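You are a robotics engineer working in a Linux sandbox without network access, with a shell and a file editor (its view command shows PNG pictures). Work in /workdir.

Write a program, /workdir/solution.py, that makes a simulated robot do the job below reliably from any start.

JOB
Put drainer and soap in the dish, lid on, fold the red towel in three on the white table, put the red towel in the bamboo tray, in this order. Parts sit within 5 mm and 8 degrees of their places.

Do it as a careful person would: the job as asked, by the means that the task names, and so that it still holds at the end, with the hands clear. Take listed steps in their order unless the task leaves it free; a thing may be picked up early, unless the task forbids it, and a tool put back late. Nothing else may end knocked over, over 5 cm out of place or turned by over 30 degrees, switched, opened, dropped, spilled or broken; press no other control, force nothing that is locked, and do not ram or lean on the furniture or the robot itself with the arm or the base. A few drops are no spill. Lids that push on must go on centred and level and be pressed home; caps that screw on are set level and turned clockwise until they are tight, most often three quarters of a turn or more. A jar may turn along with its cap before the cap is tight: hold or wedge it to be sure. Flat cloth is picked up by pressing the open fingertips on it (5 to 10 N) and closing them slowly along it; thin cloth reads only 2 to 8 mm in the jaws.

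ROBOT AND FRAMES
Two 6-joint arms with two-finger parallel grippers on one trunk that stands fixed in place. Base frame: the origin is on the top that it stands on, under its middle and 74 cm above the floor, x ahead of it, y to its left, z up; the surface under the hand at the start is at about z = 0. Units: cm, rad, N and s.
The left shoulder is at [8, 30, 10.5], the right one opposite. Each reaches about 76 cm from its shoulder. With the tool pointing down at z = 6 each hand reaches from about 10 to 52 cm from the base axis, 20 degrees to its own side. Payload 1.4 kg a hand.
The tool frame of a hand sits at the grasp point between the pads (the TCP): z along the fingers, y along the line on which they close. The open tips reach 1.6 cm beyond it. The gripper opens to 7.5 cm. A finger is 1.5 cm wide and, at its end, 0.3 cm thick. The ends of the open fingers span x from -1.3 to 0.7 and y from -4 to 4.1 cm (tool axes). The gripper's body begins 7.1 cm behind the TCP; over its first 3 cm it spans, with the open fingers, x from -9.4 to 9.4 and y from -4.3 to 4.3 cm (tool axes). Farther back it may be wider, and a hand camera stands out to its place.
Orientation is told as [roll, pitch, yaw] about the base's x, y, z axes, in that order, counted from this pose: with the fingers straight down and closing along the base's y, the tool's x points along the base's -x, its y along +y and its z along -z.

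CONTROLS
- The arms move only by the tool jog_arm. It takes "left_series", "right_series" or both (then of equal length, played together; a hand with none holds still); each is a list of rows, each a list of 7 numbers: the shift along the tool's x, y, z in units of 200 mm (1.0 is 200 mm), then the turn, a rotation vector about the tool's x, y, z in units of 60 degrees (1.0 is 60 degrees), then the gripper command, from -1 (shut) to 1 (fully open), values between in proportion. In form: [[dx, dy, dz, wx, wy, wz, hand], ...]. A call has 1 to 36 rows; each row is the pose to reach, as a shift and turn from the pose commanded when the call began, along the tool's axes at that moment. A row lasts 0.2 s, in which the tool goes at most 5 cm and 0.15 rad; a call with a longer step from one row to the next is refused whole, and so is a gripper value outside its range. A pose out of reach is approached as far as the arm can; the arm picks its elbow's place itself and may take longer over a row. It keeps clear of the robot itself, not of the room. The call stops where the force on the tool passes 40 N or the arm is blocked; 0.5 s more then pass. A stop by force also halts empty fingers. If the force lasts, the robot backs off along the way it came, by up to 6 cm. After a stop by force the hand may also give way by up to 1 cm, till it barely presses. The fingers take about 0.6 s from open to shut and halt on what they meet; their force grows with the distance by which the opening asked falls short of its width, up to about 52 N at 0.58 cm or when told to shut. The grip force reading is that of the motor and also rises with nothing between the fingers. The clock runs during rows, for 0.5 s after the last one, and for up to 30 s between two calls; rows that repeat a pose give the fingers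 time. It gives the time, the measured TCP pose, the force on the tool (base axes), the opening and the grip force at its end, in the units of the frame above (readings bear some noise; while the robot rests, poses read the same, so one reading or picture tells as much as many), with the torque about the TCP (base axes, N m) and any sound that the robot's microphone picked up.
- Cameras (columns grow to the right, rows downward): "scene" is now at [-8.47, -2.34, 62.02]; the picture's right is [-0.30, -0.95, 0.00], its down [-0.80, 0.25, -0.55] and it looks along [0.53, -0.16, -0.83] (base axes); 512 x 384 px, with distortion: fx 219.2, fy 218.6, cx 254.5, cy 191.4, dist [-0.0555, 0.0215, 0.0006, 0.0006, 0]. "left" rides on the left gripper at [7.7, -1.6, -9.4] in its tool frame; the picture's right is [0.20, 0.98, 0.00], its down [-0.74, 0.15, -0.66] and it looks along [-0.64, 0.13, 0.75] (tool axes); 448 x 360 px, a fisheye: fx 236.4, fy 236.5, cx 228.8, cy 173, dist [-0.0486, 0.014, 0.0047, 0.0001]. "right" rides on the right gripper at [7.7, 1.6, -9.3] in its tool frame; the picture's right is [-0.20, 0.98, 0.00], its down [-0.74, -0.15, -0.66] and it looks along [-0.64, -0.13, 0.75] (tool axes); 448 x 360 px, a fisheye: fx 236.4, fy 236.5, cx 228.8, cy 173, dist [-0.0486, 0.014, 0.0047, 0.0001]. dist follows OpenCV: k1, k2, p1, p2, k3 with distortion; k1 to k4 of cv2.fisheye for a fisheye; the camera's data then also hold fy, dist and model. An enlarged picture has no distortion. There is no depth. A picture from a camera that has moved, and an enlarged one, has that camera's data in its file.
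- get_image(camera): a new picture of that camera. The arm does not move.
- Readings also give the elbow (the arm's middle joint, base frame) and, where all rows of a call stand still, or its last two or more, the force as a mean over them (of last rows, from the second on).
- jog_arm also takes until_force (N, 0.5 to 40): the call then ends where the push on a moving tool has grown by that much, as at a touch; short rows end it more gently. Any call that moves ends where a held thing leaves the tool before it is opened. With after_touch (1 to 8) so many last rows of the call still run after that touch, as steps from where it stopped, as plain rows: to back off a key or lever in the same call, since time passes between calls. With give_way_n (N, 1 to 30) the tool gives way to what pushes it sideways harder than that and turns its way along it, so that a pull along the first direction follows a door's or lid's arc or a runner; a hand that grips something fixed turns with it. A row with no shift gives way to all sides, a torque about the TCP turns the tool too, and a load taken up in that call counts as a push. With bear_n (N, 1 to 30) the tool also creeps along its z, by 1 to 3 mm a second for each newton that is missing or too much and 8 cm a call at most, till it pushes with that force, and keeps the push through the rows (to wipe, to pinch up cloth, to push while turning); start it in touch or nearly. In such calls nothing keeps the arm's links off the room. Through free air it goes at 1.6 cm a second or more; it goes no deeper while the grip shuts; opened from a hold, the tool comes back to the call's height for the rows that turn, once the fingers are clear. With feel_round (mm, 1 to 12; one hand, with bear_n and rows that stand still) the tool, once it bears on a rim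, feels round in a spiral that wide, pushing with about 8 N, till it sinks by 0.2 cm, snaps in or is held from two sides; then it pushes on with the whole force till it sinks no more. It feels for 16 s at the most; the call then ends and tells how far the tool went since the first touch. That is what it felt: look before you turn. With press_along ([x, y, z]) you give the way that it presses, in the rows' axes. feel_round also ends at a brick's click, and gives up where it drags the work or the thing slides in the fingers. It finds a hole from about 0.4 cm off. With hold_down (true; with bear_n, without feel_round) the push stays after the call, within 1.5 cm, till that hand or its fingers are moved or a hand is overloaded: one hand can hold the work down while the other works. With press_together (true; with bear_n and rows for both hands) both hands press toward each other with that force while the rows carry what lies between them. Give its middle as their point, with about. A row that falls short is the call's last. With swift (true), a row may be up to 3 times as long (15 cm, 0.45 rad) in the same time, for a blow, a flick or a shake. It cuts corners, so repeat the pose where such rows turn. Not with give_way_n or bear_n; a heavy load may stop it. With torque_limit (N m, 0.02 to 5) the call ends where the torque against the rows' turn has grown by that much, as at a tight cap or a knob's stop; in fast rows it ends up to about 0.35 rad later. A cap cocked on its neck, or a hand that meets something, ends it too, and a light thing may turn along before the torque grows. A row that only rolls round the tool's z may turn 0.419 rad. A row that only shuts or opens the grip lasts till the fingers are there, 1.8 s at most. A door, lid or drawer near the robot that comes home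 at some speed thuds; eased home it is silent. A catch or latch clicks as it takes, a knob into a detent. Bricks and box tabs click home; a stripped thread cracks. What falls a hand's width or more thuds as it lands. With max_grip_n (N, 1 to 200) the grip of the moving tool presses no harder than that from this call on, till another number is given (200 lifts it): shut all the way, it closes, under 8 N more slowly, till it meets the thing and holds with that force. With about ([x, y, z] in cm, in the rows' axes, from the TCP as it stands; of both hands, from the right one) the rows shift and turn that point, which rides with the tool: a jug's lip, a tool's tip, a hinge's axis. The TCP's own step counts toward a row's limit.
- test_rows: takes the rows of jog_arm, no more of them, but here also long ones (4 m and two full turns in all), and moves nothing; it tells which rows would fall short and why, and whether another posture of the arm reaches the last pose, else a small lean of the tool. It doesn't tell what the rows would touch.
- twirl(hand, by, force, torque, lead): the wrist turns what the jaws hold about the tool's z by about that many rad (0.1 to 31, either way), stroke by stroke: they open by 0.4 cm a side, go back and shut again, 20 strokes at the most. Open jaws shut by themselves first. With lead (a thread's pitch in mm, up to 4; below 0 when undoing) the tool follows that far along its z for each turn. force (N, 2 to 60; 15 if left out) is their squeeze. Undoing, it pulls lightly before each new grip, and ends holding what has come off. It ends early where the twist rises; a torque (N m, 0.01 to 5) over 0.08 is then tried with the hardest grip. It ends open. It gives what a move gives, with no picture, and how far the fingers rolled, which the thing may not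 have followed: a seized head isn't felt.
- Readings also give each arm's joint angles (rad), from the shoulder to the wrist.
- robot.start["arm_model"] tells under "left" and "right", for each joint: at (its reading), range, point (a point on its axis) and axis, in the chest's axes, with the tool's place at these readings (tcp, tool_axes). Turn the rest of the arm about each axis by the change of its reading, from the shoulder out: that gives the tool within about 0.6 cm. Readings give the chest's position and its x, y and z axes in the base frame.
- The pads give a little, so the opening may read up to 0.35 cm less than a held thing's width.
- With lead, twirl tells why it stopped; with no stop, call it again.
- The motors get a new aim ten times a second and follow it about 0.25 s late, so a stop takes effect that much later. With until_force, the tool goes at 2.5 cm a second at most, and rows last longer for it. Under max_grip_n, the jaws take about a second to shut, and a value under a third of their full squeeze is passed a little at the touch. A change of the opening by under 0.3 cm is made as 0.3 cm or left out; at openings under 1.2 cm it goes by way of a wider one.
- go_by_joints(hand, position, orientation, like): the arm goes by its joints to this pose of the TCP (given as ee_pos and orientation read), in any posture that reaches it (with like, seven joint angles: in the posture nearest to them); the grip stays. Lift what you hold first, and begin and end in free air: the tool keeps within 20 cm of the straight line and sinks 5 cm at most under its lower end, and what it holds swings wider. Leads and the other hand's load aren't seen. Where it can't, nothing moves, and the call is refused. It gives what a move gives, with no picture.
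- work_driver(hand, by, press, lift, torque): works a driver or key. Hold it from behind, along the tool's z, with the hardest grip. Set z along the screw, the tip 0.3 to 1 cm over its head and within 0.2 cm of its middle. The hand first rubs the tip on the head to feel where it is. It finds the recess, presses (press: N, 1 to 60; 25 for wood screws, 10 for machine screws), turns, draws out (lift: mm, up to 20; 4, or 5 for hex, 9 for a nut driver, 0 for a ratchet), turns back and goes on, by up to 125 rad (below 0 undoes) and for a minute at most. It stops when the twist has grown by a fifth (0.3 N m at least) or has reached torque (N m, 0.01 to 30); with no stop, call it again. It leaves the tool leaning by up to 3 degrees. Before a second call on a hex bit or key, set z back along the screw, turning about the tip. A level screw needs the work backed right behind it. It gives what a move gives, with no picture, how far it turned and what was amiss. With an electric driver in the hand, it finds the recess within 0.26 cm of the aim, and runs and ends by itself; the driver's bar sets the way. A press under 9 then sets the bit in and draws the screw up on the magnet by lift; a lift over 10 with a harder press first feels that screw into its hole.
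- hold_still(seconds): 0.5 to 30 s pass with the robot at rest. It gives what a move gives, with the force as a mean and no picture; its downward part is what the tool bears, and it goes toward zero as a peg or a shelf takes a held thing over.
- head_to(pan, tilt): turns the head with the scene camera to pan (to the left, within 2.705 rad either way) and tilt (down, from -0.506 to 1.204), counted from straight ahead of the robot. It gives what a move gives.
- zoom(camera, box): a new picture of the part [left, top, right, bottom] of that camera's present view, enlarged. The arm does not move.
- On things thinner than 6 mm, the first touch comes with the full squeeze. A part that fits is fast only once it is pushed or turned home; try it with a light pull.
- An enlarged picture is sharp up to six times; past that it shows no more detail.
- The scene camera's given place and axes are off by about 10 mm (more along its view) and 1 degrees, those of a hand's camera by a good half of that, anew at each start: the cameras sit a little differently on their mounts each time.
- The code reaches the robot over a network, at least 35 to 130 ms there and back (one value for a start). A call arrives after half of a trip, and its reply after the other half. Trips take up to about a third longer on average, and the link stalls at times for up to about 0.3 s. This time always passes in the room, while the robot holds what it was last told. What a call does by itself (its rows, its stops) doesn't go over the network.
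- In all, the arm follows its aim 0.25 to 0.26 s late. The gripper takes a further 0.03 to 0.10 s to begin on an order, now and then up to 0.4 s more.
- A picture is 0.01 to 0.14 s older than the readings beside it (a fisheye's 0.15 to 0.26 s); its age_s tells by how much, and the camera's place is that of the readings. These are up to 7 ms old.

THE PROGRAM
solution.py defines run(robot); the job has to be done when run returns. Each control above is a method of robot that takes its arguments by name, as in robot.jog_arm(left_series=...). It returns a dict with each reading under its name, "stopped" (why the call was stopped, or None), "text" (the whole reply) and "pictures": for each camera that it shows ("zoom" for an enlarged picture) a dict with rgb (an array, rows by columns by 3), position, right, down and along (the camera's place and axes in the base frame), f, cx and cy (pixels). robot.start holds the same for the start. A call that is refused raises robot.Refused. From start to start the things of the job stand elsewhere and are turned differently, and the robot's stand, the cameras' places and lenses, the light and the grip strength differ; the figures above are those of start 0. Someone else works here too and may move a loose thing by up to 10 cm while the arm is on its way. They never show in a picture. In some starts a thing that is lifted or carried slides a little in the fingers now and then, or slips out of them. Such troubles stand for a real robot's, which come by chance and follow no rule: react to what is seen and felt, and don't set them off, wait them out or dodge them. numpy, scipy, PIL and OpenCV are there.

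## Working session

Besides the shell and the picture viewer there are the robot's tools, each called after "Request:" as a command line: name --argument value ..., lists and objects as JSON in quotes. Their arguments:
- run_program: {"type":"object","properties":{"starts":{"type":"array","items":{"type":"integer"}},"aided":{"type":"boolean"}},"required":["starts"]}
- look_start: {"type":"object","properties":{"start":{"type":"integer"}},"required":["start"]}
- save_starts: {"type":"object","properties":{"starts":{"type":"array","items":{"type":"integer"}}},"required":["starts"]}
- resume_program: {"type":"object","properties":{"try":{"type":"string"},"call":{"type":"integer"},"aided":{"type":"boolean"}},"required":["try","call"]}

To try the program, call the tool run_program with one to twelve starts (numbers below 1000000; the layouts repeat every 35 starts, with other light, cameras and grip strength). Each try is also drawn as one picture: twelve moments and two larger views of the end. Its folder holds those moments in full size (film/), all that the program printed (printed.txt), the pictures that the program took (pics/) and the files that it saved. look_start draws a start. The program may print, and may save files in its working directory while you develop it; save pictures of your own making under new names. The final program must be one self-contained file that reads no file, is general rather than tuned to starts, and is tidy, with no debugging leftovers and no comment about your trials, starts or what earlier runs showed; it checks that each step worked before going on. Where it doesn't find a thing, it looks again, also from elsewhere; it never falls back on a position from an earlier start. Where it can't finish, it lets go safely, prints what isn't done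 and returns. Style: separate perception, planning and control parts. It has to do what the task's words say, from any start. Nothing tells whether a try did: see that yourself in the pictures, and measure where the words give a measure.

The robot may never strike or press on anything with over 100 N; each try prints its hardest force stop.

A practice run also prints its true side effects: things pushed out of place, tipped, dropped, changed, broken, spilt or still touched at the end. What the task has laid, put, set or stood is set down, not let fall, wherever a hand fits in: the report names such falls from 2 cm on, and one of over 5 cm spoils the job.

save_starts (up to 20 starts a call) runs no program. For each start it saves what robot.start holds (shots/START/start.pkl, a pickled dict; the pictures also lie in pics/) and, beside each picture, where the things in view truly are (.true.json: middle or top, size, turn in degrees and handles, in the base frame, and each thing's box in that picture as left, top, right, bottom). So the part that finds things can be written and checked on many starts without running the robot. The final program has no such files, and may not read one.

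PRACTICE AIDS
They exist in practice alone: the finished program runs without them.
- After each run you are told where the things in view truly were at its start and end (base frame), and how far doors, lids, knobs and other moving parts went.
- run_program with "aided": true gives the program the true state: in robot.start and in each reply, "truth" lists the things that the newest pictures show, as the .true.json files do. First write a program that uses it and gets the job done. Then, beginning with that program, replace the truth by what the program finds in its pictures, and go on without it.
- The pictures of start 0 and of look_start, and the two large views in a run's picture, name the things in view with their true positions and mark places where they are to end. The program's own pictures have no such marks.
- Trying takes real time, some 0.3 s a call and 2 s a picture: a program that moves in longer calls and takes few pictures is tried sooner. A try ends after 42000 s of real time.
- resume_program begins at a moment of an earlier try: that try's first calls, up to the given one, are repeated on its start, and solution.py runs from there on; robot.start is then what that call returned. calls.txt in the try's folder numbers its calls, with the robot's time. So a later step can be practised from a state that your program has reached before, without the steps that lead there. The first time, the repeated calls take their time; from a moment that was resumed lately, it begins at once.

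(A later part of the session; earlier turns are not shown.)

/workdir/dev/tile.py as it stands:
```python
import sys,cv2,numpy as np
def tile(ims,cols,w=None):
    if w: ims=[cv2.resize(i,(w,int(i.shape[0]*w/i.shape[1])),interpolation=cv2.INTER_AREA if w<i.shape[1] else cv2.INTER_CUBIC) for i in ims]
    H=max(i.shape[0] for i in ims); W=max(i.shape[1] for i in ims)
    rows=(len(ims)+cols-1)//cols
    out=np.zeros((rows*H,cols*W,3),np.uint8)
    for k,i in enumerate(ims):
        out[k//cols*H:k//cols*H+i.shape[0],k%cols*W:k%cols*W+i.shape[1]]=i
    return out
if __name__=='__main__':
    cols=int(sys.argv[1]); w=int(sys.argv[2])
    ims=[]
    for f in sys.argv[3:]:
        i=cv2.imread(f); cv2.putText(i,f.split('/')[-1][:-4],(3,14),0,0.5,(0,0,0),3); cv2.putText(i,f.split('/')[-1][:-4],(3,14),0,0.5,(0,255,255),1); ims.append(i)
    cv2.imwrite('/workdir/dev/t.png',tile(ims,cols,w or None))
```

View /workdir/dev/t.png

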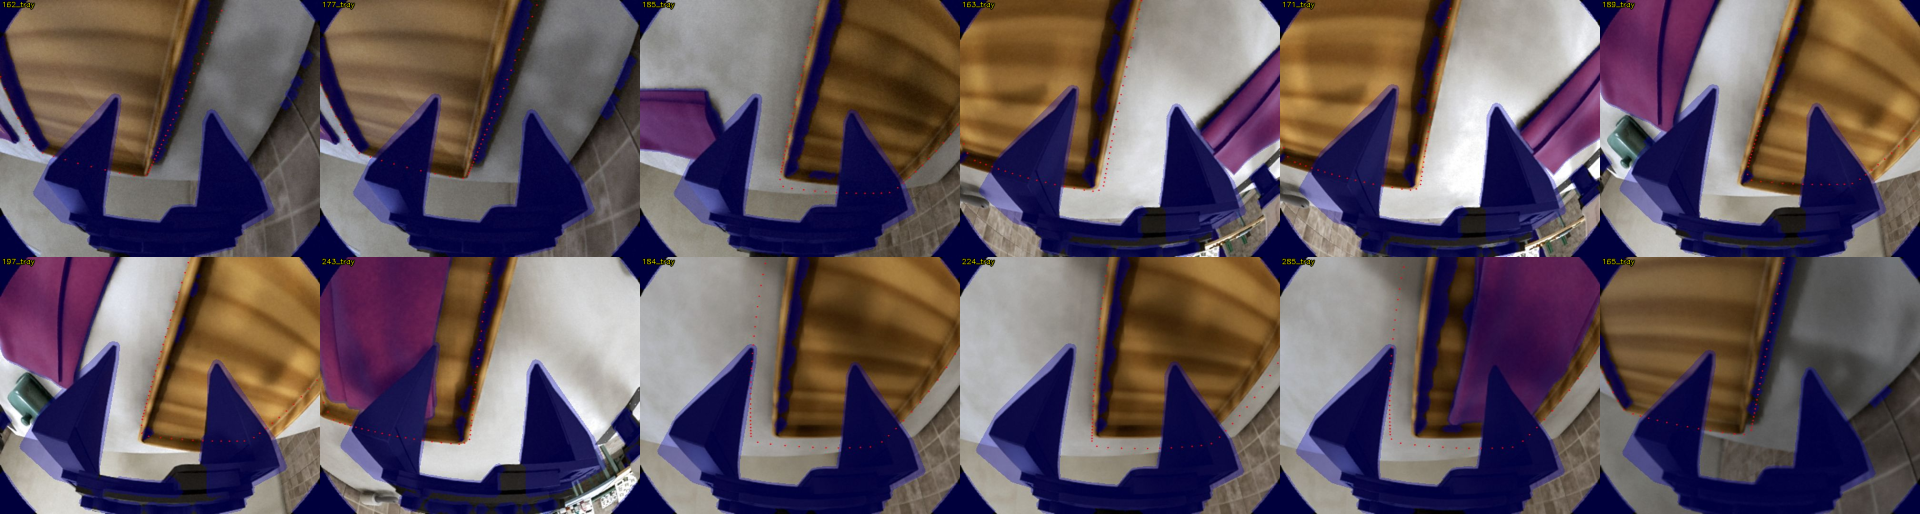

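```bash
cd /workdir && for s in 49 47 61; do echo == $s; awk '/ stow /{p=1} /tray off/{p=0} p' runs/030_start$s/out.txt | grep -E 'pinch|aimed|pressed|lifted| T |stow' | tail -11 | cut -c1-150; done; f() { d=runs/030_start$1; n=$(grep -m1 'tray off' $d/out.txt | cut -d' ' -f1); ls $d/*.jpg | grep -vE 'pressed_right|tray|rim|slid' | awk -F/ -v n=$n '{if (substr($3,1,3)+0<=n) print}' | tail -9 | sed -n '1p;3,6p;9p'; }; python3 dev/tile.py 6 320 $(f 49; f 47; f 61)
```

```text
== 49
213 266s/650 T look [[37.3,7.3,1.8],[36.3,36.3,2.0],[22.9,35.2,0.3],[24.2,7.7,0.3]] 0.37 3.70
213 266s/653 stow 1.16 [58.75,16.66,3.19] [0.20,0.28]
213 266s/653 pinch left [25.73,34.2] 0.20 0.09
214 272s/658 pinch right [24.0,11.26] 0.28 0.53
217 277s/664 aimed left [-0.15,0.01] 0.77
218 277s/665 aimed right [1.94,-0.15] 0.89
221 282s/693 pressed {left:[[1.66,-0.39,1.14],[-2.50,0.80,7.20]],right:[[1.45,-0.2,1.32],[0.30,2.50,8.50]]}
225 287s/735 lifted {left:0.78,right:0.99}
229 293s/778 T leg [[70.3,2.2,12.6],[66.0,30.9,9.7],[63.5,30.0,16.6],[65.6,4.8,16.8]] 0.14 21.00
231 297s/803 T leg [[63.0,2.1,2.4],[62.4,31.1,2.3],[54.0,29.8,3.2],[54.2,4.1,1.6]] 0.29 6.60
241 307s/828 T look [[63.1,2.2,2.3],[62.0,31.1,2.4],[50.0,29.5,0.9],[53.7,3.1,0.8]] 0.34 4.90
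== 47
201 237s/575 T look [[42.0,-14.4,2.4],[51.2,13.1,1.2],[35.3,18.1,0.3],[26.6,-10.4,0.3]] 0.37 3.70
201 237s/577 stow 2.49 [33.42,41.98,3.31] [0.20,0.36]
201 237s/577 pinch left [36.6,14.56] 0.20 0.01
202 244s/582 pinch right [30.12,-7.51] 0.36 1.17
205 248s/587 aimed left [0.53,-0.15] 0.91
206 248s/588 aimed right [-0.14,0.04] 0.95
209 253s/610 pressed {left:[[1.2,-0.31,0.58],[-2.90,1.00,6.00]],right:[[0.88,-0.53,0.75],[-3.70,-2.00,6.30]]}
213 256s/637 lifted {left:0.78,right:0.81}
217 263s/685 T leg [[45.9,28.4,10.9],[39.5,57.1,8.7],[37.5,56.5,19.3],[43.0,29.8,17.3]] 0.14 22.40
219 266s/710 T leg [[43.6,27.9,3.0],[39.2,56.9,2.1],[28.0,54.9,3.6],[31.7,27.4,0.9]] 0.29 6.90
229 277s/734 T look [[43.6,27.9,3.0],[39.2,56.9,2.2],[22.4,53.1,0.9],[31.6,26.7,0.9]] 0.34 4.10
== 61
220 284s/811 T look [[34.7,-12.5,0.7],[44.5,15.6,0.8],[56.9,11.5,1.5],[48.2,-16.0,1.3]] 0.35 3.00
220 284s/813 stow 1.62 [31.2,37.92,3.66] [0.20,0.28]
220 284s/813 pinch left [45.76,12.5] 0.20 0.00
221 289s/817 pinch right [38.42,-9.29] 0.28 0.53
224 294s/823 aimed left [0.05,-0.02] 0.81
225 294s/824 aimed right [0.05,-0.02] 0.84
228 298s/844 pressed {left:[[0.33,0.06,0.28],[-1.90,2.10,8.50]],right:[[1.0,-0.54,0.7],[-3.80,-0.60,8.10]]}
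232 303s/881 lifted {left:0.74,right:0.97}
236 309s/928 T leg [[43.0,28.4,16.7],[30.0,52.8,21.2],[30.7,54.6,6.0],[47.0,30.1,7.7]] 0.13 22.50
238 313s/950 T leg [[34.6,23.0,1.2],[21.4,47.7,5.4],[30.9,54.3,0.9],[46.5,29.2,1.0]] 0.32 6.70
248 323s/975 T look [[35.0,23.0,0.9],[17.3,46.4,1.2],[30.9,54.2,0.9],[46.6,29.3,1.0]] 0.36 3.70
```

View /workdir/dev/t.png

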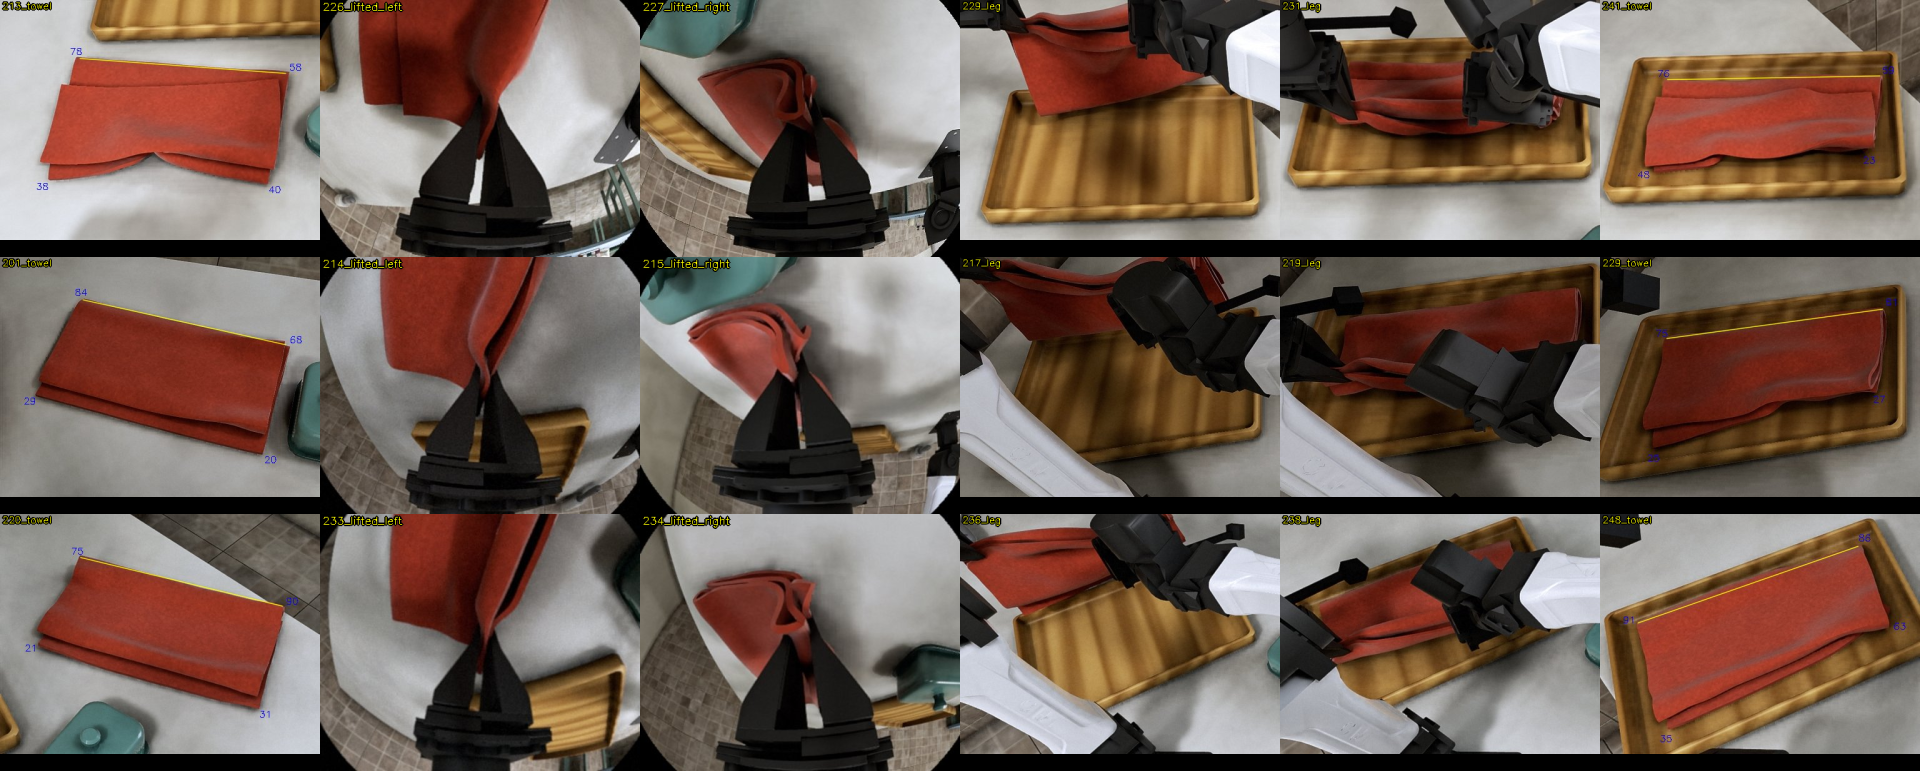

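```bash
cd /workdir && wc -l dev/src/* && ls
```

```text
    24 dev/src/10_head.py
   249 dev/src/20_geom.py
   125 dev/src/30_control.py
   279 dev/src/40_percep.py
   185 dev/src/42_things.py
   122 dev/src/44_scene.py
   156 dev/src/45_towel.py
    90 dev/src/50_plan.py
   178 dev/src/52_plan_parts.py
   318 dev/src/54_plan_towel.py
   137 dev/src/56_plan_tray.py
   251 dev/src/60_job.py
   222 dev/src/62_job_towel.py
  2336 total
__pycache__
dev
pics
runs
shots
solution.py
start0
```

```bash
cd /workdir/dev && cat src/10_head.py src/20_geom.py src/30_control.py
```

```text
"""Assemble the soap dish, fold the towel in three and lay it in the tray.

Lengths are in cm and angles in rad, in the robot's base frame. A pose is a pair (position, rotation matrix).
The file has five parts: geometry, control, perception, planning and the job itself.
"""
import itertools
from dataclasses import dataclass, field, replace
from functools import partial

import cv2
import numpy as np
from scipy import ndimage
from scipy.optimize import least_squares
from scipy.spatial.transform import Rotation

HANDS = ("left", "right")
SIDE = {"left": 1.0, "right": -1.0}
UP = np.array([0.0, 0.0, 1.0])


class Failed(Exception):
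    """A step did not work out."""


# ======================================================================================================================
# Geometry and the model of the arms
# ======================================================================================================================

DOWN = np.diag([-1.0, 1.0, -1.0])
OPEN = 7.5
TIP = np.array([0.1, 0.0, 1.6])
SHOULDER_HEIGHT, SHOULDER_OUT = 10.48, 2.0
UPPER_ARM, FOREARM, WRIST, ELBOW_BEND = 26.4, 25.23, 7.4, 0.2403
WRIST_TO_TCP = np.array([4.41, 0.0, 16.63])
LIMITS = np.array([[-2.58, 3.02], [-1.536, 2.059], [0.5, 3.054], [-1.536, 1.536], [0.035, 3.107], [-2.059, 2.059]])
DEAD_BAND = np.array([0.006, 0.013, 0.010, 0.011, 0.002, 0.006])
STIFFNESS = np.array([8000.0, 8000.0, 8000.0, 1000.0, 1000.0, 1000.0])
PARKED = np.array([0.0, -0.62, 1.42, 1.0, np.pi / 2, 0.0])
LOOKOUT = np.array([0.0, 0.1, 1.25, 1.5, np.pi / 2, 0.0])
POLE_RADIUS = 2.2

# Spheres that cover an arm: link (0 base, 1 upper arm, 2 forearm, 3 wrist, 4 tool), place in its frame, radius.
ARM_SPHERES = np.array([
    [0, 0, 0, 2, 6], [0, 0, 0, 6, 5.9], [0, 1.9, 0, 9.1, 5.9], [0, 0, 7, 0, 3], [0, 1.3, -7.7, 1.1, 4.7],
    [1, 0, 0, 5.5, 4.8], [1, 0, 0, 14, 3.6], [1, 0, 0, 21, 4.4], [1, 0, 0, 26.4, 5],
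    [2, -3, -1.5, 6, 4.3], [2, -2.1, 0.5, 12, 3], [2, -2, 0.5, 17, 2.8], [2, -1.8, 0.5, 22, 2.6],
    [3, -0.6, -1, -0.4, 3.5], [3, -0.6, -1, 5.6, 3], [3, -7.4, 0, 7.2, 3.1],
    [4, -4.4, 0, -14.3, 3.2], [4, -4.4, 0, -10, 3.2], [4, -8.4, 4, -8.5, 2], [4, -8.4, -4, -8.5, 2],
    [4, -0.8, 3.3, -8.3, 1.9], [4, -0.8, -3.3, -8.3, 1.9], [4, 3.5, -0.8, -10.5, 1.3], [4, 7.9, -1.7, -10.5, 2.2]])
LINK = ARM_SPHERES[:, 0].astype(int)
RADII = ARM_SPHERES[:, 4]
OWN_BODY = np.flatnonzero((LINK == 0) | ((LINK == 1) & (ARM_SPHERES[:, 3] < 18)))
OWN_HAND = np.flatnonzero(LINK >= 3)


def turn_about(axis, angle):
    """Rotation matrices about a base axis (0, 1, 2) for an angle or an array of them."""
    angle = np.asarray(angle, float)
    first, second = (axis + 1) % 3, (axis + 2) % 3
    out = np.zeros(angle.shape + (3, 3))
    out[..., axis, axis] = 1.0
    out[..., first, first] = out[..., second, second] = np.cos(angle)
    out[..., second, first] = np.sin(angle)
    out[..., first, second] = -np.sin(angle)
    return out


def rotation_vector(rot):
    return Rotation.from_matrix(rot).as_rotvec()


def rotation_matrix(vector):
    return Rotation.from_rotvec(vector).as_matrix()


def unit(vector):
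    return np.asarray(vector, float) / np.linalg.norm(vector, axis=-1, keepdims=True)


def heading(vector):
    return np.arctan2(vector[..., 1], vector[..., 0])


def direction(angle):
    return np.stack([np.cos(angle), np.sin(angle)], -1)


def normal(vector):
    """A plane vector turned left by a right angle."""
    return np.stack([-vector[..., 1], vector[..., 0]], -1)


def wrap(angle, period=2 * np.pi):
    return (angle + period / 2) % period - period / 2


def at_height(xy, z):
    xy = np.asarray(xy, float)[..., :2]
    return np.concatenate([xy, np.broadcast_to(z, xy.shape[:-1])[..., None]], -1)


def tool_axes(yaw, tilt=0.0, toward=None):
    """The fingers down and turned by yaw, then swung up by tilt so that they point to the heading `toward`."""
    toward = yaw if toward is None else toward
    return turn_about(2, toward) @ turn_about(1, -np.asarray(tilt)) @ turn_about(2, np.asarray(yaw) - toward) @ DOWN


def standing(xy, yaw, height=0.0):
    return at_height(xy, height), turn_about(2, yaw)


def yaw_of(pose):
    return heading(pose[1][..., 0])


def placed(points, pose):
    return pose[0] + points @ pose[1].T


def compose(outer, inner):
    return placed(inner[0], outer), outer[1] @ inner[1]


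def inverted(pose):
    return -pose[0] @ pose[1], pose[1].T


def raised(pose, by):
    return pose[0] + by * UP, pose[1]


def distance(first, second):
    """How far apart two places are, seen from above."""
    return np.linalg.norm(np.asarray(first, float)[..., :2] - np.asarray(second, float)[..., :2], axis=-1)


def square_grid(centre, half, step):
    line = np.arange(-half, half + step / 2, step)
    return np.asarray(centre, float)[:2] + np.stack(np.meshgrid(line, line), -1)


def hinge(value):
    return np.maximum(value, 0)


def at_site(sites, ahead, across):
    """A point given in the axes of a site, which is a place on the table with a heading: (x, y, yaw)."""
    along = direction(sites[..., 2])
    return sites[..., :2] + np.asarray(ahead)[..., None] * along + np.asarray(across)[..., None] * normal(along)


def site_between(left, right):
    return np.append((left[:2] + right[:2]) / 2, heading(normal(right - left)))


def blend(first, second, share):
    """The pose that lies this share of the way from the first to the second."""
    turn = rotation_vector(first[1].T @ second[1])
    return first[0] + (second[0] - first[0]) * share, first[1] @ rotation_matrix(turn * share)


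def tip_of(pose):
    """The point between the fingertips."""
    return pose[0] + pose[1] @ TIP


def tcp_for(tip, rot):
    return np.asarray(tip, float) - rot @ TIP


def arm_base(hand):
    return np.array([6.0, 30.0 * SIDE[hand], 0.0])


def bearing(hand, point):
    return heading(np.asarray(point, float)[..., :2] - arm_base(hand)[:2])


def link_frames(hand, joints):
    """Origins and axes of the five links, the tool last, for one set of joint angles or an array of them."""
    q = np.moveaxis(np.asarray(joints, float), -1, 0)
    base = turn_about(2, -SIDE[hand] * q[0])
    upper = base @ turn_about(1, q[1])
    fore = base @ turn_about(1, q[1] + q[2] - ELBOW_BEND)
    wrist = base @ turn_about(1, q[1] + q[2] + q[3])
    tool = wrist @ turn_about(0, -SIDE[hand] * (q[4] - np.pi / 2)) @ turn_about(2, -SIDE[hand] * q[5])
    shoulder = arm_base(hand) + SHOULDER_HEIGHT * UP + SHOULDER_OUT * base[..., 0]
    elbow = shoulder + UPPER_ARM * upper[..., 2]
    knuckle = elbow + FOREARM * fore[..., 2]
    tcp = knuckle + WRIST * wrist[..., 2] + tool @ WRIST_TO_TCP
    origins = np.stack([np.broadcast_to(arm_base(hand), tcp.shape), shoulder, elbow, knuckle, tcp], -2)
    return origins, np.stack([base, upper, fore, wrist, tool], -3)


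def forward(hand, joints):
    origins, axes = link_frames(hand, joints)
    return origins[..., 4, :], axes[..., 4, :, :]


def inverse(hand, position, rot):
    """Joint angles (elbow up) for one pose or an array of them; NaN where the arm is too short."""
    wrist = position - rot @ WRIST_TO_TCP - arm_base(hand) - SHOULDER_HEIGHT * UP
    azimuth = heading(wrist)
    local = turn_about(2, -azimuth) @ rot
    pitch = np.arctan2(local[..., 0, 2], local[..., 2, 2]) % (2 * np.pi)
    sideways = -np.arcsin(np.clip(local[..., 1, 2], -1, 1))
    roll = np.arctan2(local[..., 1, 0], local[..., 1, 1])
    out = np.hypot(wrist[..., 0], wrist[..., 1]) - SHOULDER_OUT - WRIST * np.sin(pitch)
    up = wrist[..., 2] - WRIST * np.cos(pitch)
    cosine = (out ** 2 + up ** 2 - UPPER_ARM ** 2 - FOREARM ** 2) / (2 * UPPER_ARM * FOREARM)
    cosine = np.where(np.abs(cosine) <= 1, cosine, np.nan)
    elbow = np.arccos(cosine)
    shoulder = np.arctan2(out, up) - np.arctan2(FOREARM * np.sin(elbow), UPPER_ARM + FOREARM * cosine)
    return np.stack([-SIDE[hand] * azimuth, shoulder, elbow + ELBOW_BEND, pitch - shoulder - elbow - ELBOW_BEND,
                     np.pi / 2 - SIDE[hand] * sideways, -SIDE[hand] * roll], -1)


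def joint_room(joints):
    """How far the joints are from their nearest end; negative where the pose is out of reach."""
    return np.nan_to_num(np.minimum(joints - LIMITS[:, 0], LIMITS[:, 1] - joints).min(-1), nan=-1.0)


def leaning(hand, pose, by):
    """The pose with the fingers swung outward, away from the arm's base."""
    return pose[0], rotation_matrix(-by * at_height(normal(direction(bearing(hand, pose[0]))), 0.0)) @ pose[1]


def reaching(hand, pose, most_lean):
    """Joint angles for a pose, with the tool leaning outward as little as it has to; None if that is too much."""
    options = (inverse(hand, *leaning(hand, pose, lean)) for lean in np.arange(0, most_lean + 1e-6, 0.02))
    return next((joints for joints in options if joint_room(joints) > 0.02), None)


def within_reach(hand, pose):
    """The pose with the tool leaning outward as far as it has to."""
    joints = reaching(hand, pose, 0.6)
    return pose if joints is None else forward(hand, joints)


def pressing(hand, pose, force):
    """The command with which soft joints press the fingertips, which rest at this pose, straight down with this force."""
    joints = inverse(hand, *pose[:2])
    levers = (tip_of(forward(hand, joints + 1e-4 * np.eye(6))) - tip_of(forward(hand, joints)))[:, 2] / 1e-4
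    return (*forward(hand, np.clip(joints - force * levers / STIFFNESS, *(LIMITS.T + [[0.01], [-0.01]]))), *pose[2:])


def arm_spheres(hand, joints, opening=0.0):
    """Centres and radii of spheres that cover the arm; the last eight are the fingers, the very last two their tips."""
    origins, axes = link_frames(hand, np.nan_to_num(joints))
    half = opening / 2
    fingers = np.array([[x, side * (half + y), z, radius] for x, y, z, radius in
                        ((-2.6, 1.0, -5.5, 1.7), (-1.5, 0.7, -3.0, 1.3), (-0.7, 0.4, -0.8, 1.0), (-0.3, 0.1, 0.9, 0.7))
                        for side in (-1, 1)])
    places = np.vstack([ARM_SPHERES[:, 1:4] * [1, SIDE[hand], 1], fingers[:, :3]])
    links = np.append(LINK, [4] * len(fingers))
    centres = origins[..., links, :] + np.einsum("...kab,kb->...ka", axes[..., links, :, :], places)
    return centres, np.append(RADII, fingers[:, 3])


def sphere_gap(first, second):
    apart = np.linalg.norm(first[0][..., :, None, :] - second[0][..., None, :, :], axis=-1)
    return (apart - first[1][:, None] - second[1]).min((-1, -2))


def own_gap(spheres):
    """The least gap between an arm's hand and its own base, and between the arm and the camera pole."""
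    centres, radii = spheres
    hand = np.append(OWN_HAND, np.arange(len(RADII), len(radii)))
    to_base = sphere_gap((centres[..., hand, :], radii[hand]), (centres[..., OWN_BODY, :], radii[OWN_BODY]))
    pole = np.where(centres[..., 2] - radii < 4, 5.0, POLE_RADIUS)
    return np.minimum(to_base, (np.hypot(centres[..., 0], centres[..., 1]) - radii - pole).min(-1))


# ======================================================================================================================
# Control
# ======================================================================================================================

class Arms:
    """Moves the arms along paths of poses and keeps track of the pose and opening that each one was last told."""

    ROWS, ROW_SHIFT, ROW_TURN = 36, 4.9, 0.147
    SWING = np.array([0.7, 1, 1, 1, 1, 0.7])

    def __init__(self, robot):
        self.robot = robot
        self.reading = robot.start
        self.aim = {hand: self.pose(hand) for hand in HANDS}
        self.opening = {hand: OPEN if self.width(hand) > 1 else 0.0 for hand in HANDS}

    def pose(self, hand):
        turned = Rotation.from_euler("xyz", self.reading[f"{hand}_orientation"]).as_matrix()
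        return np.array(self.reading[f"{hand}_ee_pos"], float), turned @ DOWN

    def joints(self, hand):
        return np.delete(self.reading[f"{hand}_joint angles"], 2)

    def width(self, hand):
        return self.reading[f"{hand}_width"]

    def call(self, control, **arguments):
        reply = getattr(self.robot, control)(**arguments)
        if "left_ee_pos" in reply:
            self.reading = reply
        return reply

    def steps(self, paths, shift, turn):
        """Cuts paths of equal length into rows that both hands can play together."""
        rows = {hand: [] for hand in paths}
        last = {hand: (*self.aim[hand], self.opening[hand]) for hand in paths}
        for points in zip(*paths.values()):
            goals = {hand: (np.asarray(p[0], float), p[1], p[2] if len(p) > 2 else last[hand][2])
                     for hand, p in zip(paths, points)}
            count = max(max(np.linalg.norm(goal[0] - last[hand][0]) / shift,
                            np.linalg.norm(rotation_vector(last[hand][1].T @ goal[1])) / turn, 1)
                        for hand, goal in goals.items())
            count = int(np.ceil(count))
            for hand, goal in goals.items():
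                rows[hand] += [(*blend(last[hand], goal, (k + 1) / count), goal[2]) for k in range(count)]
            last = goals
        return rows

    def eased(self, hand, rows):
        """The rows with a start and a stop that take one swing of the hanging towel, and so don't set it swinging."""
        rows = [(*self.aim[hand], rows[0][2])] + rows
        progress = np.cumsum(np.convolve(np.ones(len(rows) - 1), self.SWING / self.SWING.sum()))
        index = np.minimum(progress.astype(int), len(rows) - 2)
        return [(*blend(rows[k], rows[k + 1], share), rows[k + 1][2]) for k, share in zip(index, progress - index)]

    def follow(self, paths, shift=ROW_SHIFT, turn=ROW_TURN, ease=False, **options):
        """Plays paths of (position, rotation[, opening]); tells whether they were played to the end."""
        rows = self.steps(paths, shift, turn)
        if ease:
            rows = {hand: self.eased(hand, series) for hand, series in rows.items()}
        for first in range(0, len(next(iter(rows.values()))), self.ROWS):
            chunk = {hand: series[first:first + self.ROWS] for hand, series in rows.items()}
            before = {hand: self.joints(hand) for hand in chunk}
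            series = {f"{hand}_series": [self.encode(hand, *row) for row in chunk[hand]] for hand in chunk}
            reply = self.call("jog_arm", **series, **options)
            cut_short = bool(reply["stopped"]) or "out of reach" in reply["text"]
            for hand in chunk:
                if not cut_short:
                    self.aim[hand], self.opening[hand] = chunk[hand][-1][:2], chunk[hand][-1][2]
                elif "on the row's line" in (reply["stopped"] or ""):
                    self.rest_on_path(hand, [(*self.aim[hand], self.opening[hand])] + chunk[hand])
                else:
                    self.opening[hand] = chunk[hand][0][2]
                    self.resync(hand, before[hand])
            if cut_short:
                return False
        return True

    def encode(self, hand, position, rot, opening):
        start, axes = self.aim[hand]
        row = [*(axes.T @ (position - start) / 20), *(rotation_vector(axes.T @ rot) / (np.pi / 3)),
               np.clip(2 * opening / OPEN - 1, -1, 1)]
        return [float(value) for value in row]

    def rest_on_path(self, hand, rows):
        """After a touch the command lies on the path, as far along as the tool got."""
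        points = [(*blend(a, b, share), b[2]) for a, b in zip(rows, rows[1:]) for share in np.linspace(0, 1, 8)]
        nearest = min(points, key=lambda point: np.linalg.norm(point[0] - self.pose(hand)[0]))
        self.aim[hand], self.opening[hand] = nearest[:2], nearest[2]

    def resync(self, hand, earlier_joints):
        """Works out the command from the readings: a joint trails it by its friction, the way that it last moved."""
        joints = self.joints(hand)
        self.aim[hand] = forward(hand, joints + DEAD_BAND * np.clip((joints - earlier_joints) / 0.01, -1, 1))

    def go(self, goals, **options):
        return self.follow({hand: [goal] for hand, goal in goals.items()}, **options)

    def shift(self, hand, by, **options):
        return self.go({hand: (self.aim[hand][0] + by, self.aim[hand][1])}, **options)

    def set_jaws(self, hands, opening, **options):
        return self.go({hand: (*self.aim[hand], opening) for hand in hands}, **options)

    def overshoot(self, hand, pose):
        """The command that brings the readings to this pose in spite of the joints' friction."""
        joints = reaching(hand, pose, 0.16)
        if joints is None:
            raise Failed(f"the {hand} hand cannot reach its aim")
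        return (*forward(hand, joints + DEAD_BAND * np.clip((joints - self.joints(hand)) / 0.004, -1, 1)), *pose[2:])

    def leading(self, hand, path):
        """The commands that keep the readings on a path of poses in spite of the joints' friction."""
        commands, last = [], self.joints(hand)
        lead = np.nan_to_num(inverse(hand, *self.aim[hand]) - last)
        for joints in (inverse(hand, *pose) for pose in path):
            lead, last = np.clip(lead + DEAD_BAND * (joints - last) / 0.004, -DEAD_BAND, DEAD_BAND), joints
            commands.append(forward(hand, joints + lead))
        return commands

    def settle(self, goals, shift=2.0, **options):
        """A short, straight move that ends with the readings, rather than the command, at the goals."""
        return self.go({hand: self.overshoot(hand, goal) for hand, goal in goals.items()}, shift=shift, **options)
```

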